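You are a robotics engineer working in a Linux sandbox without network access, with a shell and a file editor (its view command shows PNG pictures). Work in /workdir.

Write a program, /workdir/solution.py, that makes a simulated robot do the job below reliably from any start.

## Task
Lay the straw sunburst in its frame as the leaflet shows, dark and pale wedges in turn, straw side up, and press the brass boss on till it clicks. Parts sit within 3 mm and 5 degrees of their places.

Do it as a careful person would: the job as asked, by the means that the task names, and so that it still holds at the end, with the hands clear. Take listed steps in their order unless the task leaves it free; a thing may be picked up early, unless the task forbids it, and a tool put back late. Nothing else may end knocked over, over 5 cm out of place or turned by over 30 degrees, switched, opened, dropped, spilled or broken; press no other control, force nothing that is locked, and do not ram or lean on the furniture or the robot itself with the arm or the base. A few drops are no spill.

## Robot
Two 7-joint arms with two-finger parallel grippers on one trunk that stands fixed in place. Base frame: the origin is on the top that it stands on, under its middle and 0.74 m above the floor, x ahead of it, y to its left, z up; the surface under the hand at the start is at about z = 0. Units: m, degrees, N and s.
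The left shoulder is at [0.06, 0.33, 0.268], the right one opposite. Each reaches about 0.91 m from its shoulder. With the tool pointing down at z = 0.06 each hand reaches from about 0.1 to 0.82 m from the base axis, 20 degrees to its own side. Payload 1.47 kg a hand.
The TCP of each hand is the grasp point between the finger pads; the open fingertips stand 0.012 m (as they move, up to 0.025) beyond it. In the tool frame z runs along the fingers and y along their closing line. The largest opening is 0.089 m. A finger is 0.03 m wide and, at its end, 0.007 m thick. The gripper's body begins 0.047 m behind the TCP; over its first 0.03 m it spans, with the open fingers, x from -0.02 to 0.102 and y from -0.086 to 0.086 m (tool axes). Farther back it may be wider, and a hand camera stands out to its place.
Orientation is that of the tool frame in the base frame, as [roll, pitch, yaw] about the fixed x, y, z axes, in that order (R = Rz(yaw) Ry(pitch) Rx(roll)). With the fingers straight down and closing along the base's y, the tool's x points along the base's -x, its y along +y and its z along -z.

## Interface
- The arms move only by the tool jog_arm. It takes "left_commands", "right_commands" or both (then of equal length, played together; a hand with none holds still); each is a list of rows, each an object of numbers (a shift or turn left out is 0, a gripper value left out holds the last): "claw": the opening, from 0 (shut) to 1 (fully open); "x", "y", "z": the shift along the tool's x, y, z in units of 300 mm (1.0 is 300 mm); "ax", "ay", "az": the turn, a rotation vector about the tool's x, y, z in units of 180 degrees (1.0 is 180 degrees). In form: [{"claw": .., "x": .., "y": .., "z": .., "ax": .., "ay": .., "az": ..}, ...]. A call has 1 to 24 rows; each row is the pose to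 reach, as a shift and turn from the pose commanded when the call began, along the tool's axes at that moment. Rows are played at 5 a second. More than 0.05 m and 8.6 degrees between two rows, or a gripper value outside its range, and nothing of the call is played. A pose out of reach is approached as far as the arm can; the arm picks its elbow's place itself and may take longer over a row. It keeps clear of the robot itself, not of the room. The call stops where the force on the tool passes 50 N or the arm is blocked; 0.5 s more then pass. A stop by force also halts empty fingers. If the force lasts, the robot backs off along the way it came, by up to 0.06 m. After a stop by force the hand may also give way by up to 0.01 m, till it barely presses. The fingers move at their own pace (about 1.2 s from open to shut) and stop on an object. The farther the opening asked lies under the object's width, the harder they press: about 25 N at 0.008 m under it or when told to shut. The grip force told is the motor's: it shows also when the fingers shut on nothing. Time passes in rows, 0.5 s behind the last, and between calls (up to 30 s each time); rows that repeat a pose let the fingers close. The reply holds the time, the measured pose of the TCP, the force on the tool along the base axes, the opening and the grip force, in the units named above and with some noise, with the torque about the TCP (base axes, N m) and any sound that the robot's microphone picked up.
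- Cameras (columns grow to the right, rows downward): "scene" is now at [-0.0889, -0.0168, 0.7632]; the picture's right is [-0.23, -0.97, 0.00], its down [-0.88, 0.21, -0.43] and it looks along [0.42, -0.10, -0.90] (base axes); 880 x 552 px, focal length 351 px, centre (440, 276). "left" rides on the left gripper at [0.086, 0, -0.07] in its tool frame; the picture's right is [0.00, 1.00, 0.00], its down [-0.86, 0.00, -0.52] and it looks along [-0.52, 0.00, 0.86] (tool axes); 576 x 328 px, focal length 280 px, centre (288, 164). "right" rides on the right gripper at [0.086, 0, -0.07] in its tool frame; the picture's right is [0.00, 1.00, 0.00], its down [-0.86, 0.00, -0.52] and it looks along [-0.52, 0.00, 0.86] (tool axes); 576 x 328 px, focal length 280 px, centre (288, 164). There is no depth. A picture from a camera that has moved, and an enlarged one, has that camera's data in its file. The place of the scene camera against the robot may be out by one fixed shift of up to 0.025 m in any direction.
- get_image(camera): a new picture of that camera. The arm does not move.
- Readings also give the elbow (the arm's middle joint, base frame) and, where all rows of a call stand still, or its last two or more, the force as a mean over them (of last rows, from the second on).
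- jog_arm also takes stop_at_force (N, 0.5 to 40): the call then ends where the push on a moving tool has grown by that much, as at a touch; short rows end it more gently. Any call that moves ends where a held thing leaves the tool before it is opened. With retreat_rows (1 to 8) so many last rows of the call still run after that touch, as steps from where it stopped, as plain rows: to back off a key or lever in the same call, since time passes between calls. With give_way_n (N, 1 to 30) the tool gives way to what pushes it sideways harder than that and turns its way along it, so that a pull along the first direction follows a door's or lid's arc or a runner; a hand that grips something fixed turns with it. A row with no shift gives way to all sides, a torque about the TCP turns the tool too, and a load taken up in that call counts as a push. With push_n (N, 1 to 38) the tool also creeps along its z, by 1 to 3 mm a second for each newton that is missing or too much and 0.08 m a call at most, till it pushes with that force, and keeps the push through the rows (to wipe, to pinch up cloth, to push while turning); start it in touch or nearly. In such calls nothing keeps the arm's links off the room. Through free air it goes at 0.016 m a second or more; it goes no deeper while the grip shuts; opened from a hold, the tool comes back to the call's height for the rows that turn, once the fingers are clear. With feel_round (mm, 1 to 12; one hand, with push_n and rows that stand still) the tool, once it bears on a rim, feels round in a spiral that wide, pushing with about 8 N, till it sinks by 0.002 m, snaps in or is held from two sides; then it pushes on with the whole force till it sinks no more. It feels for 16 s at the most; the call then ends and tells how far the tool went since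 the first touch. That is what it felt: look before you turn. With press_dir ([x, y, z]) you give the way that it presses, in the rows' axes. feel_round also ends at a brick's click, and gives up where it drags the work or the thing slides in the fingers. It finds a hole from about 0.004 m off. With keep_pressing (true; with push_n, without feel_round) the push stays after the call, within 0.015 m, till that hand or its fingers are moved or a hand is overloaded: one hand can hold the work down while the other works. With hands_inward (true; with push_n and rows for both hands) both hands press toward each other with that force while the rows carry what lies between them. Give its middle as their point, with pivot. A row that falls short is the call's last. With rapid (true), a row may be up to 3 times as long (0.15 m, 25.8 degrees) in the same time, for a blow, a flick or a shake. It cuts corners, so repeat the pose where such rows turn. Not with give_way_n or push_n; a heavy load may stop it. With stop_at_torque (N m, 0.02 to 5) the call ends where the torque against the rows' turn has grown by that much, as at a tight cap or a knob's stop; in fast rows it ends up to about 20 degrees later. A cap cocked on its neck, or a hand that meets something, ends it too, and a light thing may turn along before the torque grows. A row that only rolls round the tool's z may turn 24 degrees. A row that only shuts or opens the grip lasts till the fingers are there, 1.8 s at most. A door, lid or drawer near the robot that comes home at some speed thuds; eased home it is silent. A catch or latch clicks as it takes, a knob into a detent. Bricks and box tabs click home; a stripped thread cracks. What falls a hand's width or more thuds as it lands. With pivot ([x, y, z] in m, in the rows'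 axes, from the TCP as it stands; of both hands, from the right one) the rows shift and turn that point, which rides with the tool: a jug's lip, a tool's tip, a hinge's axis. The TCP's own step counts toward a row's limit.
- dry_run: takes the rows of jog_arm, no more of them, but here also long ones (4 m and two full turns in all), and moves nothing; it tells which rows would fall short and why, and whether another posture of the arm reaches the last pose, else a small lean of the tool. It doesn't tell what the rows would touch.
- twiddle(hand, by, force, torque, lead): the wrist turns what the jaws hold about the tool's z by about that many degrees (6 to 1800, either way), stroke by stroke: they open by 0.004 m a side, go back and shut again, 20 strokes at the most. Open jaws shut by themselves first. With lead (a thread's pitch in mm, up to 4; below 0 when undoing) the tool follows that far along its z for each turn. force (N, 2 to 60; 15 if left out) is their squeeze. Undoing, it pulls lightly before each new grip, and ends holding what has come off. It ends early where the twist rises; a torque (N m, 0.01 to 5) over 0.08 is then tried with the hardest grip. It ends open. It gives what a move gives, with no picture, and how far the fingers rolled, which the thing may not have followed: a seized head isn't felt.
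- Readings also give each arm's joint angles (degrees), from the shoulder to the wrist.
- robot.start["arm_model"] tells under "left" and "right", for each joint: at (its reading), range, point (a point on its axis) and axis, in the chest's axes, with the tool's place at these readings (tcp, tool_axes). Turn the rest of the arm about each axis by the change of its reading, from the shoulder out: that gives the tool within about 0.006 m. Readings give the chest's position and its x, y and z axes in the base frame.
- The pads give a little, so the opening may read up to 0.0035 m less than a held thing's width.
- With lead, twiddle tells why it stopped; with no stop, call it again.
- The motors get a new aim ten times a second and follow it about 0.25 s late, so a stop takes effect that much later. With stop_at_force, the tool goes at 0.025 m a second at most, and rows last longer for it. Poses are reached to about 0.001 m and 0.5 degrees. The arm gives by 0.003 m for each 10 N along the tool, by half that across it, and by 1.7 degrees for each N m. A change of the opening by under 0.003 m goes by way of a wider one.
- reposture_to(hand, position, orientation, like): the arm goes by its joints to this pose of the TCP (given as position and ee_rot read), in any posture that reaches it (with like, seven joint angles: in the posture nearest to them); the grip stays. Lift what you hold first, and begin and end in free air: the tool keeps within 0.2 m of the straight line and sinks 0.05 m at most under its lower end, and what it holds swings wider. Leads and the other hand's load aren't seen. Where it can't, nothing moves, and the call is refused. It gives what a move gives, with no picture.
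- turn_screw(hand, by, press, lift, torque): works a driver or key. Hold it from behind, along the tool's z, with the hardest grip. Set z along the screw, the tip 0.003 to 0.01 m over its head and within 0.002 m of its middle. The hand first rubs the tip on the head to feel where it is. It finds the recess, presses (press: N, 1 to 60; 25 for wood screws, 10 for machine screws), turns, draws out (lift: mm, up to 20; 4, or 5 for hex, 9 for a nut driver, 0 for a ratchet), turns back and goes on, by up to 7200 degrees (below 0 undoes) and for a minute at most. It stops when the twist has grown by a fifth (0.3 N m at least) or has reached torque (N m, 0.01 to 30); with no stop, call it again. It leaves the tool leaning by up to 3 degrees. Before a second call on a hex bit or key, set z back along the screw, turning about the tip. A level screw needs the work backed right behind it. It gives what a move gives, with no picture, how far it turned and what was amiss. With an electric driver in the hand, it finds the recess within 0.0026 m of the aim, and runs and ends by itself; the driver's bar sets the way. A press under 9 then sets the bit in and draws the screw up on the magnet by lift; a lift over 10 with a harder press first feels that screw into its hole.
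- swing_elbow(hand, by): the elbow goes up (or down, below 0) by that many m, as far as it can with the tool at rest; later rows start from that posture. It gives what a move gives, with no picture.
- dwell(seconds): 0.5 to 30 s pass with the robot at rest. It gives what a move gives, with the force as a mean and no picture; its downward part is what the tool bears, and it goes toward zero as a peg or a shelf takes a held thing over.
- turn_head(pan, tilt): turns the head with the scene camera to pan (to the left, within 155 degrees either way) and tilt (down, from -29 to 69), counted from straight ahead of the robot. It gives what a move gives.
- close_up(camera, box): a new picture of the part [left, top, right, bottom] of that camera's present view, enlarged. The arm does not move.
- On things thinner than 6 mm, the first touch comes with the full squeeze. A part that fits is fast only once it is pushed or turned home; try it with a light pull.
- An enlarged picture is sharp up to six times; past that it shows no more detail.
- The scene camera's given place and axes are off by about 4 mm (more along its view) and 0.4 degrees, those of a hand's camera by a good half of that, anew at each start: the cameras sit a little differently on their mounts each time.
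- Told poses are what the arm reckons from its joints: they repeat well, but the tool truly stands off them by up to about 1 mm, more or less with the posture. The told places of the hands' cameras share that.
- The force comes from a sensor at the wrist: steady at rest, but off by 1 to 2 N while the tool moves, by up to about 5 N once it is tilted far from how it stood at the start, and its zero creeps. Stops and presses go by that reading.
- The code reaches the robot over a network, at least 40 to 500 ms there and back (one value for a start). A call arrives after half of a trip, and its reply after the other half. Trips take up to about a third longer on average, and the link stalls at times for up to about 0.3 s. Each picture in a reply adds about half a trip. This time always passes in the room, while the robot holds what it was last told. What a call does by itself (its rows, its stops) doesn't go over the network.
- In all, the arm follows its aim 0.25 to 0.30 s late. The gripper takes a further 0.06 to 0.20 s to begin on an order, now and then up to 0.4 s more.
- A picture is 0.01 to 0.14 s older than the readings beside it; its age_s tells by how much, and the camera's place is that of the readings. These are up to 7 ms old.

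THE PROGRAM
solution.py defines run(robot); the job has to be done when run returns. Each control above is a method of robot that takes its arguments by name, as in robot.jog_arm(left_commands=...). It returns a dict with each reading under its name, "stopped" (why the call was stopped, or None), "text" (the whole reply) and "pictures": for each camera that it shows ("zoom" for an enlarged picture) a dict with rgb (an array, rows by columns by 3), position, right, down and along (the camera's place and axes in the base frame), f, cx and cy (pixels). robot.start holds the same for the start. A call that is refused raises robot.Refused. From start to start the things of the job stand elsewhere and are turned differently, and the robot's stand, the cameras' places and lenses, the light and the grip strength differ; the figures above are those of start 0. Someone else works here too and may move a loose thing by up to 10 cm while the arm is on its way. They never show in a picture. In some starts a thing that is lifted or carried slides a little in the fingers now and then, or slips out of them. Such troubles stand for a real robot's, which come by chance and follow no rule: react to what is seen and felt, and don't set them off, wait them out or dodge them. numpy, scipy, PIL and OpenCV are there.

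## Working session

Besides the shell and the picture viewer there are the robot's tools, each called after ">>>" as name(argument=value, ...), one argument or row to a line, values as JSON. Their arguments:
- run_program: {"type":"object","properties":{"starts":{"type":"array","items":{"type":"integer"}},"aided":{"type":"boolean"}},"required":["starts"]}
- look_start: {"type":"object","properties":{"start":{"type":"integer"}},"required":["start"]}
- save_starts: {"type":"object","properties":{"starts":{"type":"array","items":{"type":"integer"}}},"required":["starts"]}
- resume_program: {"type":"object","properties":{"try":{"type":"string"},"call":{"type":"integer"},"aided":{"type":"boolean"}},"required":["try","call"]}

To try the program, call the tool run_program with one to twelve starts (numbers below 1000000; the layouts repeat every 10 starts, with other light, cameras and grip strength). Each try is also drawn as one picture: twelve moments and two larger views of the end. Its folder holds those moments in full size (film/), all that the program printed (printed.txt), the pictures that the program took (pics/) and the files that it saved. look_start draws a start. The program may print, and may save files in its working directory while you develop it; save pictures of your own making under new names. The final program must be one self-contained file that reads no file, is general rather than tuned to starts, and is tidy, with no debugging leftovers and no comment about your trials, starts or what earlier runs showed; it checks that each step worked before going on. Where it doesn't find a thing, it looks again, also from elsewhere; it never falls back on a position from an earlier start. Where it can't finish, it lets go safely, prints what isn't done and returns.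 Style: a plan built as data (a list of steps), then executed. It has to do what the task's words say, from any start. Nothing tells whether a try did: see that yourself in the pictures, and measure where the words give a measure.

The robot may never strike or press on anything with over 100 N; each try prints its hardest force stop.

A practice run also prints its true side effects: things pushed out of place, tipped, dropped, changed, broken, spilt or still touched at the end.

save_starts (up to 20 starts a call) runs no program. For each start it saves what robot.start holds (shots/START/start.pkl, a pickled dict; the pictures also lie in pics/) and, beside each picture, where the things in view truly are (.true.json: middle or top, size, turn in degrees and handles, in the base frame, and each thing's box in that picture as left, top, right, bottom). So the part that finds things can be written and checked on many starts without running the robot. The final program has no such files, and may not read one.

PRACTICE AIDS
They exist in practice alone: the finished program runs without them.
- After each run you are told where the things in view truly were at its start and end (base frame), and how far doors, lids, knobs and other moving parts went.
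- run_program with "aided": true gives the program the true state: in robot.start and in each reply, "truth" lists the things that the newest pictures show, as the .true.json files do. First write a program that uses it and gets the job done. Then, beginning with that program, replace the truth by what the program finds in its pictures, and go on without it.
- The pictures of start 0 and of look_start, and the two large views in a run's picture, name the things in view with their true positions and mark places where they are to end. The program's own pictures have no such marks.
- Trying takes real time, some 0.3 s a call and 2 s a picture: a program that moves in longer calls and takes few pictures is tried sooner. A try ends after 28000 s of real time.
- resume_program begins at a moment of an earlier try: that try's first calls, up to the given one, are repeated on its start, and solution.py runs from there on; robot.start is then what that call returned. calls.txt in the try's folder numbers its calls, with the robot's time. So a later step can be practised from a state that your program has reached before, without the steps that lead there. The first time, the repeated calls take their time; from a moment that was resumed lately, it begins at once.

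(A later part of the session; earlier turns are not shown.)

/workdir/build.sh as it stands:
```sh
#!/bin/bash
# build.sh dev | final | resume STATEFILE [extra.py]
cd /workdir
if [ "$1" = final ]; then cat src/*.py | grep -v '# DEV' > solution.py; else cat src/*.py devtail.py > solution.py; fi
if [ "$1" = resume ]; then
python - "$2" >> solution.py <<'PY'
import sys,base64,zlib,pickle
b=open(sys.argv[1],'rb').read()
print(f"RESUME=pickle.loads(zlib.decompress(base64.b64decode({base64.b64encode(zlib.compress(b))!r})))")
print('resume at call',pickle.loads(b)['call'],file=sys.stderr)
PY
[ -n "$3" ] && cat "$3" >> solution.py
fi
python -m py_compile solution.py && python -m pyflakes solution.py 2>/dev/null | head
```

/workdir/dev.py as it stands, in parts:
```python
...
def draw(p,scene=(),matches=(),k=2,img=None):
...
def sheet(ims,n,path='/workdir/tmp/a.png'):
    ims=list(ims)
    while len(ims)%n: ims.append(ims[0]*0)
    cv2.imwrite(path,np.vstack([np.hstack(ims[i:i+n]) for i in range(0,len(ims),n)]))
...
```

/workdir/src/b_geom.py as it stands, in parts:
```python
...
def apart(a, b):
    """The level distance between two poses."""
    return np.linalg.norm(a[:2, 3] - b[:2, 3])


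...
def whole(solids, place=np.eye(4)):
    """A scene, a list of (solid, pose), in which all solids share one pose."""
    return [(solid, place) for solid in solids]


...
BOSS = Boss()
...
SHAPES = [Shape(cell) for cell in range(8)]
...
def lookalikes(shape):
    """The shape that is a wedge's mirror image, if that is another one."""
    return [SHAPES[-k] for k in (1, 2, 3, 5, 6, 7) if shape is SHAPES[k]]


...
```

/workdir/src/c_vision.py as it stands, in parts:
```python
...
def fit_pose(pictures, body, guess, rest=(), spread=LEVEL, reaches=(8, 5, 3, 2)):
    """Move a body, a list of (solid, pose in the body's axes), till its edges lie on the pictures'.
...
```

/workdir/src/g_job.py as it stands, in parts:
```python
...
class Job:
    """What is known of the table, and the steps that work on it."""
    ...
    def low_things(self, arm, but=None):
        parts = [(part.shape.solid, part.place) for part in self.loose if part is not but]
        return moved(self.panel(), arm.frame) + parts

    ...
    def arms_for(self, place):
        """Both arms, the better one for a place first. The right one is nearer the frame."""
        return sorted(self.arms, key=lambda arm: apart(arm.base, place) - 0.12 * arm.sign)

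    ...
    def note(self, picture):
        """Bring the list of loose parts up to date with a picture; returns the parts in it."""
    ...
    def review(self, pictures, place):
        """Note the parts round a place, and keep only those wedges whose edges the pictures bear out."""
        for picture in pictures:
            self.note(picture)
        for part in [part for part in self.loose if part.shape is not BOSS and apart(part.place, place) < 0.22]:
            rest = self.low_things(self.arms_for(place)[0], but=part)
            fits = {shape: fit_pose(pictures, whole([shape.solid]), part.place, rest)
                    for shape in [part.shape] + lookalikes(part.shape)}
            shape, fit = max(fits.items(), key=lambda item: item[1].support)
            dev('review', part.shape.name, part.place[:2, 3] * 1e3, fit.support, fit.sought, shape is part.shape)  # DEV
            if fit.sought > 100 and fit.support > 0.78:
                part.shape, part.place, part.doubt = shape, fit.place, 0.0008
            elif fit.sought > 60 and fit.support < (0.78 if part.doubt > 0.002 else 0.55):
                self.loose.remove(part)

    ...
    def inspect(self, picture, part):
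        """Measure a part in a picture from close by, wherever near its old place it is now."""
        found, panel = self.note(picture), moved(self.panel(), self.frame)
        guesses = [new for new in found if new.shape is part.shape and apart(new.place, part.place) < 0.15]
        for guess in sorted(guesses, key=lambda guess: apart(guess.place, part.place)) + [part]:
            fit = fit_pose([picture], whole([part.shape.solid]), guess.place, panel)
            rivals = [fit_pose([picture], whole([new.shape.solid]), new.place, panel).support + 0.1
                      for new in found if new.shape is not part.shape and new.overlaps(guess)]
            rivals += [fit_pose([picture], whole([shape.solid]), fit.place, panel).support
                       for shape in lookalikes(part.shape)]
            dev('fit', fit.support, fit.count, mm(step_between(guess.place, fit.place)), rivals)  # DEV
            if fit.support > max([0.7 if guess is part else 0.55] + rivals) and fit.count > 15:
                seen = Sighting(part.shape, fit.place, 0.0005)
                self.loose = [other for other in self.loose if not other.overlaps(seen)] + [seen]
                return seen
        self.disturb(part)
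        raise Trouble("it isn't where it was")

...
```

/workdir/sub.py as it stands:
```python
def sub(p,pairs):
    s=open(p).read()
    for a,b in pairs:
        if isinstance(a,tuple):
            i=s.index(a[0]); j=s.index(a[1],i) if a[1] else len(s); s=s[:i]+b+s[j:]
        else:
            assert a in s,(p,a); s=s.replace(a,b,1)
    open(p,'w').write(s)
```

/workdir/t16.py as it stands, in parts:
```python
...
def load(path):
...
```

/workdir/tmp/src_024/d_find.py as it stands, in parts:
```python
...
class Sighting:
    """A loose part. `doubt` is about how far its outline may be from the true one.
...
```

```bash
cd /workdir && cat t28.py t29.py t16.py dev.py; cat src/d_find.py
```

```text
import dev as D
from t16 import *
lines=[]
D.dev=lambda *a: lines.append(a)
D.dev_stock=D.dev_case=lambda *a: None
class R: start={'chest position':[0,0,0],'arm_model':{'left':{'point':[[.06,.33,0]]},'right':{'point':[[.06,-.33,0]]}}}
paths=sorted(glob.glob('runs/*/case_*.pkl'))[int(sys.argv[1])::2] if sys.argv[1].isdigit() else sys.argv[1:]
by={s.name:s for s in SHAPES+[BOSS]}
for path in paths:
    st,P,sh,F,panel,scene=load(path); job=Job(R); lines.clear()
    job.frame,job.leaflet,job.laid=st['frame'],st['leaflet'],st['laid']; job.loose=[Sighting(by[n],p,d) for n,p,d in st['loose']]
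    for a,(m,f,pk) in zip(job.arms,st['arms']): a.mount,a.frame,a.parked=m,f,pk
    n=[0]
    def lr(place):
        n[0]+=1
        if n[0]>1: raise Trouble('again')
        return P
    job.look_round=lr; before=list(job.loose); t=time.time()
    try: part=job.track_down(sh,st['lead']); res='none' if part is None else f"{'stray' if part.stray else 'loose'} {(part.place[:3,3]*1e3).round()} lie {lie_of(sh,part.place)}"
    except Trouble: res='AGAIN'
    lost=[(b.shape.name.split()[-1],round(b.doubt*1e3,1)) for b in before if not any(b.overlaps(o) and o.shape is b.shape for o in job.loose)]
    rv=[f'{l[1].split()[-1]}:{l[3]:.2f}/{l[4]}' for l in lines if l[0]=='review' and l[3]<0.8]+[f'RELABEL{l[1].split()[-1]}:{l[3]:.2f}/{l[4]}' for l in lines if l[0]=='review' and not l[5] and l[3]>.78]
    print(path[5:-4].replace('start','s').replace('/case',''),sh.name.split()[-1],res,'lost',[(a,float(b)) for a,b in lost],*rv,round(time.time()-t),flush=True)
import dev as D
from t16 import *
D.dev=lambda *a: None
# trace each case with the mirror shape too
paths=sorted(glob.glob('runs/024*/case_*.pkl'))[int(sys.argv[1])::2]
for path in paths:
    st,P,sh,F,panel,scene=load(path); L=st['leaflet']
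    if sh is BOSS or SHAPES.index(sh)%4==0 or '105/case_1' in path: continue
    ign=POLE+[(ARM_FOOT,pose(.06,y)) for y in (.33,-.33)]+[(LEAFLET,L),(WALL,pose(*L[:2,3]))]
    out=[]
    for s in (sh,SHAPES[8-SHAPES.index(sh)]):
        f,w=trace(P,s,st['lead'],scene,ign); out.append(f'{s.name.split()[-1]}: w{w:.2f} s{f.support:.2f}/{f.sought} lie{lie_of(s,f.place)} {(f.place[:3,3]*1e3).round()}')
    print(path[5:-4].replace('start','s').replace('/case',''),*out,sep=' | ',flush=True)
from dev import *
def load(path):
    st=pickle.load(open(path,'rb')); P=[]
    for d in st['pictures']:
        C=d['camera']; rgb=cv2.imdecode(d['jpg'],1)
        data=dict(rgb=rgb,f=d['f'],cx=d['centre'][0],cy=d['centre'][1],right=C[:3,0],down=C[:3,1],along=C[:3,2],position=C[:3,3])
        P.append(Picture(data,np.eye(4),d['tool'],0.0887))
    by={s.name:s for s in SHAPES+[BOSS]}; sh=by[st['shape']]; F=st['arms'][st['side']][1]
    panel=moved(whole(FRAME_SOLIDS)+[(shape_for(c).solid,p) for c,p in st['laid'].items()],F)
    scene=panel+[(by[n].solid,p) for n,p,d in st['loose']]
    return st,P,sh,F,panel,scene
if __name__=='__main__':
    ims=[]
    for path in sys.argv[1:]:
        st,P,sh,F,panel,scene=load(path); print(path,sh.name,mm(step_between(np.eye(4),st['lead'])))
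        T=trace(P,sh,st['lead'],scene)
        ims+=[draw(p,[(sh.solid,T if T is not None else st['lead'])],k=1) for p in (P*3)[:3]]
    sheet(ims,3)
import glob,json,pickle,time,sys
src=''.join(open(f).read() for f in sorted(glob.glob('/workdir/src/*.py')))
exec(compile(src,'solution','exec'))
def dev(*a): print(*[round(float(x),2) if isinstance(x,(float,np.floating)) else x for x in a])
np.set_printoptions(precision=2,suppress=True,linewidth=170)
CAM_IN_TOOL=np.eye(4); CAM_IN_TOOL[:3,:3]=Rotation.from_matrix(np.array([[0,1,0],[-.855,0,-.5186],[-.5186,0,.855]]).T).as_matrix(); CAM_IN_TOOL[:3,3]=[.0854,0,-.07]
def raw(path):
    c=json.load(open(path[:-4]+'.json')); c['rgb']=cv2.imread(path)[:,:,::-1].copy(); return c
def pic(path,mount=np.eye(4),opening=0.0887):
    c=raw(path); p=Picture(c,mount)
    if 'scene' in path or opening is None: return p
    return Picture(c,mount,p.told@inverse(CAM_IN_TOOL),opening)
def draw(p,scene=(),matches=(),k=2,img=None):
    im=cv2.resize(p.rgb[:,:,::-1].astype(np.uint8),None,fx=k,fy=k,interpolation=cv2.INTER_CUBIC) if img is None else img
    for s,T in list(scene):
        for a,b in p.project(carried(T,s.edges)):
            cv2.line(im,tuple(np.round((a*k-.5)*16).astype(int).tolist()),tuple(np.round((b*k-.5)*16).astype(int).tolist()),(255,0,255),1,cv2.LINE_AA,4)
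    for m in matches:
        for q,e in zip(m.pixels,m.errors()):
            cv2.circle(im,tuple((q*k).astype(int).tolist()),1,(0,255,0) if abs(e)<1 else (0,0,255),-1)
    return im
def sheet(ims,n,path='/workdir/tmp/a.png'):
    ims=list(ims)
    while len(ims)%n: ims.append(ims[0]*0)
    cv2.imwrite(path,np.vstack([np.hstack(ims[i:i+n]) for i in range(0,len(ims),n)]))
def mm(step): return np.r_[step[:3]*1e3,step[3:]]

# ---------------------------------------------------------------------------------------------
# Finding the parts, the frame and the leaflet
# ---------------------------------------------------------------------------------------------

def straw_mask(picture):
    r, g, b = picture.smooth.transpose(2, 0, 1)
    return (g - r > 0.14 * g + 4) & (b - r > 0.10 * b + 4) & (b < 1.55 * g)


def brass_mask(picture):
    r, g, b = picture.smooth.transpose(2, 0, 1)
    yellow = (g - b > 0.62 * g + 4) & (g > 0.60 * r) & (g < 1.1 * r)
    rib = int(0.0018 * picture.focal / picture.eye[2])
    return grown(~grown(~yellow, rib), rib)


def mask_for(picture, shape):
    return brass_mask(picture) if shape is BOSS else straw_mask(picture)


def wood_mask(picture):
    r, g, b = picture.smooth.transpose(2, 0, 1)
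    return (r > 1.12 * b + 2) & (r > 1.05 * g)


def glare_mask(picture):
    r, g, b = picture.smooth.transpose(2, 0, 1)
    return (np.minimum(r, b) > 150) & (r < 1.12 * b)


def halo_mask(picture):
    """The grey round a patch of glare, where it washes out the colour of straw."""
    grey = ~straw_mask(picture) & ~wood_mask(picture) & (picture.smooth.min(2) > 50)
    broad = grown(~grown(~grey, 2), 3)
    return broad & grown(broad & grey & glare_mask(picture), 14)


@dataclass(eq=False)
class Sighting:
    """A loose part. `doubt` is about how far its outline may be from the true one.

    A stray has just been traced and may lie anyhow; all others lie flat and upright on the table.
    """
    shape: object
    place: np.ndarray
    doubt: float
    stray: bool = False

    @property
    def scene(self):
        return [(self.shape.solid, self.place)]

    def overlaps(self, other):
        outline = carried(self.place, stacked(dotted(self.shape.outline, 0.005), 0.005))
        return apart(self.place, other.place) < 0.02 or room_for(outline, other.scene) < -0.003


class OutlineMatcher:
    """Lays outlines of level parts over a colour mask."""

    CAP, HIDDEN = 0.004, 0.002

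    def __init__(self, picture, mask, hidden):
        self.picture, self.mask, self.hidden = picture, mask, hidden
        border = grown(mask, 1) & ~mask & ~hidden
        distance = cv2.distanceTransform((~border).astype(np.uint8), cv2.DIST_L2, cv2.DIST_MASK_PRECISE)
        self.distance = np.where(mask, 0.5 - distance, 0.5 + distance)

    def misfits(self, shape, trials):
        """The misfit of a shape at each trial (x, y, yaw), and the share of its outline that is hidden."""
        corners = shape.outline[:, 0] + 1j * shape.outline[:, 1]
        sides = np.roll(corners, -1) - corners
        counts = np.ceil(np.abs(sides) / 0.008).astype(int)
        points = np.concatenate([c + s * (np.arange(n) + 0.5) / n for c, s, n in zip(corners, sides, counts)])
        turn = np.exp(1j * np.radians(trials[:, 2:]))
        points = points * turn + trials[:, :1] + 1j * trials[:, 1:2]
        outward = -1j * np.repeat(sides, counts) * turn
        facing = (outward.conj() * (complex(*self.picture.eye[:2]) - points)).real > 0
        points = np.stack([points.real, points.imag, ~facing * shape.height], -1)
        pixels = self.picture.project(points)
        where = [pixels[..., 1] - 0.5, pixels[..., 0] - 0.5]
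        size = np.linalg.norm(points[:, :1] - self.picture.eye, axis=-1) / self.picture.focal
        off = np.minimum(np.abs(map_coordinates(self.distance, where, order=1)) * size, self.CAP)
        unseen = map_coordinates(self.hidden, where, order=0, cval=True)
        return np.where(unseen, self.HIDDEN, off).mean(1), unseen.mean(1)

    def off_tone(self, shape, place):
        """From 0 to 1, how far a wedge's top is too pale or too dark for its shape."""
        pixels = self.picture.project(carried(place, stacked(dotted(0.6 * shape.outline, 0.004), shape.height)))
        colours = sampled(self.picture.smooth, pixels)[map_coordinates(self.mask, pixels.T[::-1] - 0.5, order=0)]
        if shape is BOSS or not len(colours):
            return 0.0
        paleness = np.median(colours[:, 0] / colours[:, 1]) - 0.5
        return np.clip(-10 * paleness if shape.pale else 10 * paleness, 0.0, 1.0)

    def best(self, shape, spots):
        """The best fit of a shape with its middle at or near one of some spots."""
        yaws = [0.0] if shape is BOSS else np.arange(0.0, 360.0, 8.0)
        trials = np.array([(x, y, yaw) for x, y in spots for yaw in yaws])
        trials = trials[np.argsort(self.misfits(shape, trials)[0])[:6]]
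        moves = np.array(list(product((0, -1, 1), repeat=3))) * (0.003, 0.003, 3.0)
        for size in (1.0, 1.0, 1.0, 0.5, 0.5, 0.25, 0.25):
            around = trials[:, None] + moves * size
            misfit = self.misfits(shape, around.reshape(-1, 3))[0].reshape(len(trials), -1)
            trials = around[np.arange(len(trials)), misfit.argmin(1)]
        misfit, hidden = self.misfits(shape, trials)
        x, y, yaw = trials[misfit.argmin()]
        place = pose(x, y, 0.0, yaw)
        pixel = np.linalg.norm(self.picture.eye - place[:3, 3]) / self.picture.focal
        sighting = Sighting(shape, place, misfit.min() + 0.4 * pixel + 0.001 * self.off_tone(shape, place))
        return sighting, hidden[misfit.argmin()]


def find_parts(picture, shapes, ignore, may_lie_at):
    """The parts of some shapes (wedges, or the boss) on the table, but for what `ignore` covers."""
    covered = picture.cover(ignore + picture.fingers, 2)
    mask = mask_for(picture, shapes[0]) & ~covered
    glare = (grown(glare_mask(picture), 2) | halo_mask(picture)) & ~mask
    matcher, wood = OutlineMatcher(picture, mask, covered | glare), wood_mask(picture)
    found, left = [], mask | (glare & ~covered & grown(mask, int(0.015 * picture.focal / picture.eye[2])))
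    count, labels = cv2.connectedComponents(left.astype(np.uint8))
    for label in np.flatnonzero(np.bincount(labels[mask], minlength=count) >= 12):
        blob = labels == label
        ring = grown(blob, 5) & ~grown(blob, 2) & ~covered
        if (ring & wood).sum() <= 0.5 * ring.sum():
            continue
        for _ in range(3):
            points = picture.on_level(np.argwhere(blob & left)[:, ::-1] + 0.5, 0.007)
            area = (np.linalg.norm(points - picture.eye, axis=1) ** 2).sum() / picture.focal ** 2
            if not 0.0004 < area < 0.014 or len(points) < 12 or not may_lie_at(points.mean(0)):
                break
            middle = points.mean(0)
            spots = np.vstack([np.unique(np.round(points[:, :2] / 0.008), axis=0) * 0.008, middle[:2]])
            spots = spots[np.argsort(np.linalg.norm(spots - middle[:2], axis=1))[:25 if area < 0.005 else 200]]
            best, hidden = min((matcher.best(shape, spots) for shape in shapes), key=lambda fit: fit[0].doubt)
            inside = picture.cover(best.scene) & ~covered
            if (inside & left).sum() <= 0.6 * inside.sum():
                break
            left &= ~grown(inside, 2)
            if best.doubt < 0.0037:
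                found.append(Sighting(best.shape, best.place, best.doubt + 0.004 * hidden))
    return found


def is_gone(picture, part, ignore):
    """Whether a picture shows bare wood where a part lay."""
    if not picture.inside(picture.project(carried(part.place, part.shape.solid.corners))).all():
        return False
    outline = picture.cover(part.scene)
    bare = wood_mask(picture) & ~mask_for(picture, part.shape) & ~picture.cover(ignore + picture.fingers, 2)
    return (outline & bare).sum() > 0.7 * outline.sum()


def straw_share(pictures, shape, place, scene):
    """How much of a wedge's top shows straw, of what some pictures show of it."""
    rings = np.vstack([dotted(size * shape.outline, 0.004) for size in (0.3, 0.6)])
    points, straw = carried(place, stacked(rings, shape.height)), []
    for picture in pictures:
        pixels, distance = picture.project(points), np.linalg.norm(points - picture.eye, axis=1)
        shown = picture.inside(pixels, 2) & (picture.expected(scene, pixels)[0] > distance - 0.001)
        columns, rows = pixels[shown].astype(int).T
        seen, dazzled = straw_mask(picture)[rows, columns], grown(glare_mask(picture), 6)[rows, columns]
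        straw += list(seen[seen | ~dazzled])
    return np.mean(straw) if straw else 0.0


MAP_STEP = 0.004
MAP_X, MAP_Y = np.meshgrid(np.arange(0.0, 0.9, MAP_STEP), np.arange(-0.8, 0.8, MAP_STEP), indexing="ij")


def best_places(picture, level, borders, yaws):
    """The poses, best first, at which a level figure is brighter inside than outside all its borders.

    Each border is a line from one point to another, with the inside on its left.
    """
    pixels = picture.project(np.stack([MAP_X, MAP_Y, np.full_like(MAP_X, level)], -1))
    view = np.log(sampled(picture.smooth, pixels).mean(-1) + 20).astype(np.float32)
    span = np.ceil(np.abs(borders).max() * 1.5 / MAP_STEP)
    u, v = np.meshgrid(*[np.arange(-span, span + 1) * MAP_STEP] * 2, indexing="ij")
    results = []
    for yaw in yaws:
        scores = []
        for (ax, ay), (bx, by) in borders:
            line = complex(bx - ax, by - ay)
            local = ((u + 1j * v) * np.exp(-1j * np.radians(yaw)) - complex(ax, ay)) * abs(line) / line
            strip = (local.real > 0) & (local.real < abs(line)) & (np.abs(local.imag) < 0.016)
            inner, outer = strip & (local.imag > 0), strip & (local.imag <= 0)
            scores.append(cv2.filter2D(view, -1, np.float32(inner / inner.sum() - outer / outer.sum())))
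        score = np.min(scores, axis=0)
        spot = np.unravel_index(score.argmax(), score.shape)
        results.append((score[spot], pose(MAP_X[spot], MAP_Y[spot], 0, yaw)))
    return [place for _, place in sorted(results, key=lambda result: -result[0])]


def find_body(picture, solids, guesses, lift):
    """The best fit from some guesses, or None. The camera's height may be off by `lift`."""
    spread = (0.02, 0.02, lift, 1e-3, 1e-3, 10.0)
    fit = max((fit_pose([picture], whole(solids), guess, spread=spread, reaches=(10, 6, 4, 3, 2))
               for guess in guesses), key=lambda fit: fit.count)
    return fit.place if fit.support > 0.62 and fit.count > 40 else None


def find_frame(picture, lift=1e-6):
    """The empty frame, by its light floor within a dark rim."""
    corners = rectangle(-HALF_X, HALF_X, -HALF_Y, HALF_Y)
    borders = list(zip(corners, np.roll(corners, -1, axis=0)))
    return find_body(picture, FRAME_SOLIDS, best_places(picture, FLOOR, borders, range(-90, 90, 4))[:3], lift)


def find_leaflet(picture):
    """The leaflet, by its white lower margin on the dark table."""
    corners = [(0.02, LEAFLET_HALF), (0, LEAFLET_HALF), (0, 0), (0, -LEAFLET_HALF), (0.02, -LEAFLET_HALF)]
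    borders = list(zip(corners, corners[1:]))
    return find_body(picture, [LEAFLET], best_places(picture, 0.0, borders, range(-42, 43, 3))[:4], 0.002)
```

```bash
cd /workdir && cat devtail.py; grep -n "def lookalikes" -A8 src/*.py; grep -n "class Fit" -A22 src/c_vision.py
```

```text
import time,pickle,base64,zlib
np.set_printoptions(precision=2,suppress=True,linewidth=200)
def mm(step): return np.r_[step[:3]*1e3,step[3:]]
CLOCK=[0,0,'']
LOWEST={}; SPENT=Counter(); T0=time.time(); RESUME=None
LOG=open('log.txt','w'); TRUTH=[None]; CASES=[0]; DROP=0.0; RNG=np.random.default_rng()
def dev(*a): print(f'[{CLOCK[0]:.0f}s #{CLOCK[1]} w{time.time()-T0:.0f}]',*[round(float(x),2) if isinstance(x,(float,np.floating)) else x for x in a],file=LOG,flush=True)
def dev_case(job,pictures,shape,lead,arm):
    CASES[0]+=1; dev('case',CASES[0],shape.name)
    st=dev_state(job,-1); st.update(shape=shape.name,lead=lead,side=job.arms.index(arm),truth=TRUTH[-3:],
      pictures=[dict(jpg=cv2.imencode('.png',p.rgb.astype(np.uint8))[1],f=p.focal,centre=p.centre,camera=p.camera,tool=p.tool) for p in pictures])
    pickle.dump(st,open(f'case_{CASES[0]:02d}.pkl','wb'))
def dev_drop(job,arm,way):
    if RNG.random()>=DROP or tilt_of(arm.tool)>30 or tilt_of(way[-1])>30 or not job.over_frame(way[-1][:3,3]): return
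    steps=in_steps([arm.tool]+way,0.03); near=[i for i,T in enumerate(steps) if job.over_frame(T[:3,3],0.02)]
    k=int(RNG.choice(near+near[:2])); wild=RNG.random()<0.4
    arm.move(steps[:k+1],pace=0.031)
    if wild: arm.move([raised(arm.tool,0.03)@motion([0,0,0,RNG.choice([-1,1])*RNG.uniform(25,40),0,0])])
    dev('INJECTED DROP',wild); arm.set_opening(FULL_OPENING); raise Trouble('injected drop')
def dev_time(): dev('time',{k:round(v) for k,v in SPENT.items()},'cpu',round(time.process_time()),'wall start',time.strftime('%H:%M:%S',time.gmtime(T0)))
def dev_stock(job,picture,found):
    dev('stock',len(job.loose),'found',' '.join(f"{s.shape.name.split()[-1]}({s.place[0,3]*1e3:.0f},{s.place[1,3]*1e3:.0f},{s.place[2,3]*1e3:.0f},{yaw_of(s.place):.0f};{s.doubt*1e3:.1f})" for s in found))
def dev_state(job,index):
    return dict(index=index,call=CLOCK[1],frame=job.frame,leaflet=job.leaflet,frame_in_scene=job.frame_in_scene,laid=job.laid,
        loose=[(s.shape.name,s.place,s.doubt) for s in job.loose],arms=[(a.mount,a.frame,a.parked) for a in job.arms])
def dev_load(job,st):
    job.frame,job.leaflet,job.frame_in_scene,job.laid=st['frame'],st['leaflet'],st['frame_in_scene'],st['laid']
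    by={s.name:s for s in SHAPES+[BOSS]}
    job.loose=[Sighting(by[n],p,d) for n,p,d in st['loose'] if n in by]
    for a,(m,f,pk) in zip(job.arms,st['arms']): a.mount,a.frame,a.parked=m,f,pk
def dev_step(job,index):
    if RESUME is not None:
        if index<RESUME['index']: return True
        if index==RESUME['index']: dev_load(job,RESUME); CLOCK[1]+=RESUME['call']
    pickle.dump(dev_state(job,index),open(f'state_{index:02d}.pkl','wb'))
    return False
class Spy:
    STD=('clock','left_','right_','chest','head pan','right joints','left joints','taken')
    def __init__(s,r):
        s.r=r; s.start=r.start; s.Refused=r.Refused
        if RESUME is not None:
            s.start={'arm_model':{'left':{'point':[[.06,.33,0]]},'right':{'point':[[.06,-.33,0]]}},**r.start,**s.dwell(seconds=0.5)}
    def __getattr__(s,n):
        f=getattr(s.r,n)
        def g(**k):
            CLOCK[1]+=1; t=time.time()
            try: o=f(**k)
            finally: SPENT[n]+=time.time()-t; SPENT['n_'+n]+=1
            CLOCK[0]=o.get('clock',CLOCK[0])
            for side in ('left','right'):
                if side+'_elbow' in o and n not in ('get_image','dry_run'):
                    e=o[side+'_elbow']
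                    if e[2]<0.2 and e[2]<LOWEST.get(side,1)-0.01: LOWEST[side]=e[2]; dev('LOW ELBOW',side,e,o[side+'_joint angles'])
            if n=='get_image': TRUTH.append(o.get('truth')); del TRUTH[:-4]
            if n=='dry_run':
                if 'every row' not in o['text']: dev('  dry:',o['text'][:130].replace('\n',' '))
            elif n not in ('close_up','get_image'):
                for l in o['text'].split('\n'):
                    if not l.startswith(s.STD) and 'changed by as much' not in l and 'the force' not in l[:60]: dev('  >>',n,l[:200])
            return o
        return g
src/b_geom.py:266:def lookalikes(shape):
src/b_geom.py-267-    """The shape that is a wedge's mirror image, if that is another one."""
src/b_geom.py-268-    return [SHAPES[-k] for k in (1, 2, 3, 5, 6, 7) if shape is SHAPES[k]]
src/b_geom.py-269-
src/b_geom.py-270-
src/b_geom.py-271-def seat_of(cell):
src/b_geom.py-272-    """The pose, in the frame's axes, of the wedge that lies in a cell."""
src/b_geom.py-273-    return pose(yaw=180.0 * (cell // 8)) @ shape_for(cell).seat
src/b_geom.py-274-
180:class Fit:
181-    """A fitted pose, and how many of the edge points that were sought were found there."""
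182-    place: np.ndarray
183-    count: int
184-    sought: int
185-
186-    @property
187-    def support(self):
188-        return self.count / max(1, self.sought)
189-
190-
191-LEVEL = (0.02, 0.02, 1e-6, 1e-3, 1e-3, 20.0)
192-
193-
194-def tempered(errors, scale):
195-    """Errors, with those far beyond `scale` counting for little."""
196-    return np.sign(errors) * scale * np.sqrt(np.log1p((errors / scale) ** 2))
197-
198-
199-def fit_pose(pictures, body, guess, rest=(), spread=LEVEL, reaches=(8, 5, 3, 2)):
200-    """Move a body, a list of (solid, pose in the body's axes), till its edges lie on the pictures'.
201-
202-    `spread` says how far the guess may be off along and about each of its axes.
```

```bash
cd /workdir && export OMP_NUM_THREADS=1 && python - <<'E'
import pickle,glob
st=pickle.load(open(glob.glob('runs/024*106/case_02.pkl')[0],'rb'))
for t in st['truth'][-1]: print(str(t)[:260])
print([(n,(p[:2,3]*1e3).round(),round(d*1e3,1)) for n,p,d in st['loose']], st['shape'], st['lead'][:3,3])
E
sed -n 195,292p src/b_geom.py
```

```text
{'name': 'thin dark wedge', 'centre': [0.315, -0.27, 0.014], 'size': [0.129, 0.049, 0.01], 'yaw': -113.0, 'tilt': 0, 'foot_top_z': [0.009, 0.019]}
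{'name': 'thin dark wedge', 'centre': [0.557, -0.675, 0.005], 'size': [0.129, 0.049, 0.01], 'yaw': 176.0, 'tilt': 0, 'foot_top_z': [0.0, 0.01]}
{'name': 'thick pale wedge', 'centre': [0.428, -0.01, 0.009], 'size': [0.128, 0.03, 0.018], 'yaw': -159.0, 'tilt': 0, 'foot_top_z': [0.0, 0.018]}
{'name': 'thin dark wedge', 'centre': [0.406, -0.225, 0.014], 'size': [0.088, 0.042, 0.01], 'yaw': -30.0, 'tilt': 0, 'foot_top_z': [0.009, 0.019]}
{'name': 'thick pale wedge', 'centre': [0.215, -0.178, 0.009], 'size': [0.062, 0.049, 0.018], 'yaw': -81.0, 'tilt': 0, 'foot_top_z': [0.0, 0.018]}
{'name': 'thin dark wedge', 'centre': [0.406, -0.155, 0.014], 'size': [0.088, 0.042, 0.01], 'yaw': 30.0, 'tilt': 0, 'foot_top_z': [0.009, 0.019]}
{'name': 'thick pale wedge', 'centre': [0.519, -0.529, 0.009], 'size': [0.128, 0.03, 0.018], 'yaw': -101.0, 'tilt': 0, 'foot_top_z': [0.0, 0.018]}
{'name': 'thin dark wedge', 'centre': [0.469, -0.355, 0.005], 'size': [0.129, 0.049, 0.01], 'yaw': 40.0, 'tilt': 0, 'foot_top_z': [0.0, 0.01]}
{'name': 'thick pale wedge', 'centre': [0.544, 0.226, 0.009], 'size': [0.107, 0.053, 0.018], 'yaw': -7.0, 'tilt': 0, 'foot_top_z': [0.0, 0.018]}
{'name': 'thin dark wedge', 'centre': [0.386, -0.269, 0.014], 'size': [0.129, 0.049, 0.01], 'yaw': -67.0, 'tilt': 0, 'foot_top_z': [0.009, 0.019]}
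{'name': 'thick pale wedge', 'centre': [0.384, -0.469, 0.009], 'size': [0.128, 0.03, 0.018], 'yaw': -170.0, 'tilt': 0, 'foot_top_z': [0.0, 0.018]}
{'name': 'thin dark wedge', 'centre': [0.5, 0.137, 0.005], 'size': [0.088, 0.042, 0.01], 'yaw': -12.0, 'tilt': 0, 'foot_top_z': [0.0, 0.01]}
{'name': 'thick pale wedge', 'centre': [0.177, -0.452, 0.009], 'size': [0.062, 0.049, 0.018], 'yaw': -76.0, 'tilt': 0, 'foot_top_z': [0.0, 0.018]}
{'name': 'thin dark wedge', 'centre': [0.272, -0.375, 0.005], 'size': [0.088, 0.042, 0.01], 'yaw': -14.0, 'tilt': 0, 'foot_top_z': [0.0, 0.01]}
{'name': 'thick pale wedge', 'centre': [0.239, 0.304, 0.009], 'size': [0.128, 0.03, 0.018], 'yaw': 11.0, 'tilt': 0, 'foot_top_z': [0.0, 0.018]}
{'name': 'brass boss', 'centre': [0.493, -0.178, 0.009], 'size': [0.054, 0.054, 0.017], 'yaw': 137.0, 'tilt': 0, 'foot_top_z': [0.0, 0.017]}
[('dark wedge 1', array([ 549., -672.]), np.float64(2.7)), ('pale wedge 4', array([558., 224.]), np.float64(2.5)), ('dark wedge 5', array([ 480., -339.]), np.float64(2.9)), ('pale wedge 2', array([413., -19.]), np.float64(3.4)), ('dark wedge 1', array([ 274., -377.]), np.float64(2.2)), ('pale wedge 2', array([245., 306.]), np.float64(3.3)), ('pale wedge 0', array([ 217., -183.]), np.float64(2.3)), ('brass boss', array([ 488., -176.]), np.float64(3.1)), ('pale wedge 4', array([ 336., -611.]), np.float64(1.3)), ('pale wedge 2', array([ 517., -539.]), np.float64(2.2)), ('pale wedge 6', array([ 378., -470.]), np.float64(2.6)), ('pale wedge 0', array([ 179., -458.]), np.float64(1.8)), ('dark wedge 7', array([504., 138.]), np.float64(2.0))] dark wedge 3 [ 0.32089163 -0.19945769  0.04120324]
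               (0.0, FLOOR + 0.0035)]
    for end in RIB_ENDS:
        along = unit(end)
        across = np.array([-along[1], along[0]])
        solids.append(Solid([(*(point + across * y), z) for point in (along * HUB_RADIUS, end)
                             for y, z in section], brass))
    return solids


class Shape:
    """The wedge of one cell. Its origin is under its centre of mass, x toward its wide end.

    `lies` are the axes that it has lying straw side up, upside down and on either long side.
    """

    RIB_GAP, RIM_GAP, TIP_RADIUS = 0.0015, 0.0006, 0.0225
    CORK_INSET, CORK_THICKNESS = 0.0006, 0.0012

    def __init__(self, cell):
        first, second = RIB_ENDS[cell], RIB_ENDS[(cell + 1) % 16]
        right, left, rim = unit(first), unit(second), unit(second - first)
        middle = unit(right + left)
        outward = np.array([rim[1], -rim[0]])
        lines = [((right[1], -right[0]), -self.RIB_GAP), (outward, outward @ first - self.RIM_GAP),
                 ((-left[1], left[0]), -self.RIB_GAP), (-middle, -self.TIP_RADIUS)]
        corners, cork = (np.array([np.linalg.solve([a, b], [far_a - inset, far_b - inset])
                                   for (a, far_a), (b, far_b) in zip(lines[-1:] + lines, lines)])
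                         for inset in (0.0, self.CORK_INSET))
        moments = cv2.moments(corners.astype(np.float32) * 1000)
        centre = np.array([moments["m10"], moments["m01"]]) / moments["m00"] / 1000
        self.seat = pose(*centre, FLOOR, np.degrees(np.arctan2(middle[1], middle[0])))
        self.outline, cork = (carried(inverse(self.seat), stacked(points, 0))[:, :2] for points in (corners, cork))
        self.taper = 2 * np.tan(np.arccos(right @ middle))
        self.pale = cell % 2 == 0
        self.height = 0.018 if self.pale else 0.010
        self.finger_height = 0.0115 if self.pale else 0.0045
        straw = ((125, 195, 190), (30, 85, 80)) if self.pale else ((12, 72, 86), (6, 25, 30))
        self.solid = Solid(np.vstack([stacked(cork, 0), stacked(self.outline, self.CORK_THICKNESS, self.height)]),
                           straw, (CORK_COLOUR, (110, 80, 55)), mirrors_under=0.1)
        self.lies = [self.solid.lying_on(down, np.array([0, 0, self.height / 2]))
                     for down in ((0, 0, -1), (0, 0, 1), (-0.3, -1, 0), (-0.3, 1, 0))]
        self.name = f"{'pale' if self.pale else 'dark'} wedge {cell}"  # DEV


class Boss:
    """The brass boss: a low dome on a short cylinder, whose wall mirrors what lies round it."""

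    outline, taper, height, finger_height, lies = circle(BOSS_RADIUS), np.inf, BOSS_WALL, 0.0025, [np.eye(4)]
    name = "brass boss"  # DEV
    solid = Solid([(x, y, z) for radius, z in ((BOSS_RADIUS, 0), (BOSS_RADIUS, BOSS_WALL), (0.020, 0.0135),
                                               (0.008, BOSS_HEIGHT)) for x, y in circle(radius, 36)],
                  ((170, 125, 10), (65, 65, 18)))


UPRIGHT, UPSIDE_DOWN = 0, 1
BOSS = Boss()
FRAME_SOLIDS = frame_solids()
SHAPES = [Shape(cell) for cell in range(8)]

# The leaflet leans back from its front edge, whose middle is its origin; the wall is behind it.
LEAFLET_HALF = 0.21
LEAFLET = Solid([(x, y, z) for x, z in ((0, 0), (0.147, 0.265), (0.193, 0)) for y in (-LEAFLET_HALF, LEAFLET_HALF)],
                ((195, 190, 175),) * 2)
WALL = prism(rectangle(0.21, 0.5, -1.5, 1.5), 0, 1.0)


def shape_for(cell):
    """Opposite cells take wedges of the same shape."""
    return SHAPES[cell % 8]


def lookalikes(shape):
    """The shape that is a wedge's mirror image, if that is another one."""
    return [SHAPES[-k] for k in (1, 2, 3, 5, 6, 7) if shape is SHAPES[k]]


def seat_of(cell):
    """The pose, in the frame's axes, of the wedge that lies in a cell."""
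    return pose(yaw=180.0 * (cell // 8)) @ shape_for(cell).seat


def lie_of(shape, place):
    """Which of a shape's lies a pose is nearest to."""
    return int(np.argmax([(place @ lie)[2, 2] for lie in shape.lies]))


def tip_length(opening):
    """How far the fingertips stand beyond the TCP: the fingers swing on parallel links."""
    return np.sqrt(0.055 ** 2 - (0.0355 - (0.089 - opening) / 2) ** 2) - 0.030


def finger_solids(opening):
    """Both fingers with a little margin, in the tool's axes."""
    tip, inner = tip_length(opening), opening / 2 - 0.001
    levels = [(tip + 0.001, 0.0165, 0.010), (tip - 0.020, 0.0175, 0.017), (tip - 0.065, 0.020, 0.032)]
    return [Solid([(x, s * y, z) for z, half, thick in levels for x in (-half, half)
                   for y in (inner, inner + thick)]) for s in (1, -1)]
```

```bash
cd /workdir && export OMP_NUM_THREADS=1 && cat > t30.py <<'E'
import dev as D
from t16 import *
D.dev=lambda *a: None
D.dev_stock=D.dev_case=lambda *a: None
class R: start={'chest position':[0,0,0],'arm_model':{'left':{'point':[[.06,.33,0]]},'right':{'point':[[.06,-.33,0]]}}}
by={s.name:s for s in SHAPES+[BOSS]}
ims=[]
for path in sys.argv[1:]:
    st,P,sh,F,panel,scene=load(path); job=Job(R)
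    job.frame,job.leaflet,job.laid=st['frame'],st['leaflet'],st['laid']; job.loose=[Sighting(by[n],p,d) for n,p,d in st['loose']]
    for a,(m,f,pk) in zip(job.arms,st['arms']): a.mount,a.frame,a.parked=m,f,pk
    for p in P: job.note(p)
    place=st['lead']
    for part in [part for part in job.loose if part.shape is not BOSS and apart(part.place, place) < 0.22]:
        if not lookalikes(part.shape): continue
        rest=job.low_things(job.arms_for(place)[0], but=part)
        a,b=[fit_pose(P, whole([s.solid]), part.place, rest) for s in [part.shape]+lookalikes(part.shape)]
        flag=b.support>a.support and b.support>.78
        if b.support>a.support-0.08: print(path[5:-4],part.shape.name,(part.place[:2,3]*1e3).round(),round(part.doubt*1e3,1),f'own {a.support:.2f}/{a.sought} mirror {b.support:.2f}/{b.sought}','RELABEL' if flag else '')
        if flag and b.sought>100:
            im=[draw(p,[(part.shape.solid,a.place)],k=1) for p in (P*3)[:3]]
            ims+=im
if ims: sheet(ims[:12],3)
E
python t30.py runs/024*106/case_0*.pkl runs/024*105/case_0[1-8].pkl runs/017*3/case*.pkl runs/024*118/case_0*.pkl
```

```text
024_start106/case_02 dark wedge 5 [ 480. -339.] 2.9 own 0.91/119 mirror 0.98/126 RELABEL
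024_start106/case_02 pale wedge 2 [413. -19.] 3.4 own 0.98/52 mirror 0.98/51 
024_start106/case_07 pale wedge 6 [421. -13.] 1.5 own 0.65/448 mirror 0.61/425 
024_start105/case_02 dark wedge 3 [ 463. -373.] 2.0 own 0.92/202 mirror 0.92/203 RELABEL
024_start105/case_05 dark wedge 7 [ 462. -374.] 1.7 own 0.66/124 mirror 0.80/123 RELABEL
024_start105/case_08 dark wedge 7 [ 464. -373.] 1.8 own 0.66/123 mirror 0.80/121 RELABEL
017_start3/case_01 dark wedge 3 [227. 337.] 2.0 own 0.95/79 mirror 0.97/78 RELABEL
017_start3/case_02 dark wedge 3 [227. 337.] 2.0 own 0.95/77 mirror 0.97/75 RELABEL
017_start3/case_03 dark wedge 3 [227. 337.] 2.0 own 0.95/81 mirror 0.97/77 RELABEL
017_start3/case_04 dark wedge 3 [227. 337.] 2.0 own 0.94/77 mirror 0.96/75 RELABEL
024_start118/case_01 pale wedge 2 [ 548. -383.] 1.5 own 1.00/190 mirror 0.98/184 
```

```bash
cd /workdir && export OMP_NUM_THREADS=1 && cat > tmp/e.py <<'E'
from sub import sub
sub('src/g_job.py',[
('''            fits = {shape: fit_pose(pictures, whole([shape.solid]), part.place, rest)
                    for shape in [part.shape] + lookalikes(part.shape)}
            shape, fit = max(fits.items(), key=lambda item: item[1].support)
''','''            fits = [(shape, fit_pose(pictures, whole([shape.solid]), part.place, rest))
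                    for shape in [part.shape] + lookalikes(part.shape)]
            shape, fit = fits[-1] if fits[-1][1].support > fits[0][1].support + 0.1 else fits[0]
'''),
('part.shape, part.place, part.doubt = shape, fit.place, 0.0008','part.shape, part.place, part.doubt = shape, fit.place, min(part.doubt, 0.0013)'),
('''            rivals += [fit_pose([picture], whole([shape.solid]), fit.place, panel).support
''','''            rivals += [fit_pose([picture], whole([shape.solid]), fit.place, panel).support - 0.06
'''),
])
E
PYTHONPATH=. python tmp/e.py && (python t28.py 0 > tmp/r0.txt 2>&1 & python t28.py 1 > tmp/r1.txt 2>&1; wait) ; cat tmp/r0.txt tmp/r1.txt | sort | awk '{print $3}' | sort | uniq -c; cat tmp/r0.txt tmp/r1.txt | sort | grep -v " stray " | cut -c1-170
```

```text
      4 AGAIN
      9 none
     89 stray
024_s105_06 1 none lost [] 4
024_s105_07 1 none lost [] 4
024_s105_09 1 none lost [] 4
024_s105_10 1 none lost [] 4
024_s105_11 1 none lost [] 4
024_s105_12 1 none lost [] 4
024_s105_13 1 AGAIN lost [('0', 1.5)] 0:0.54/305 4
024_s105_15 1 none lost [] 4
024_s105_16 1 none lost [] 4
024_s105_17 1 AGAIN lost [] 4
024_s105_18 1 none lost [] 3
024_s112_04 7 AGAIN lost [] 5
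024_s118_03 2 AGAIN lost [] 0:0.54/130 3
```

```bash
cd /workdir && ./build.sh dev && echo "DROP=0.3" >> solution.py && cp -r src tmp/src_025
```

```text
(no output)
```

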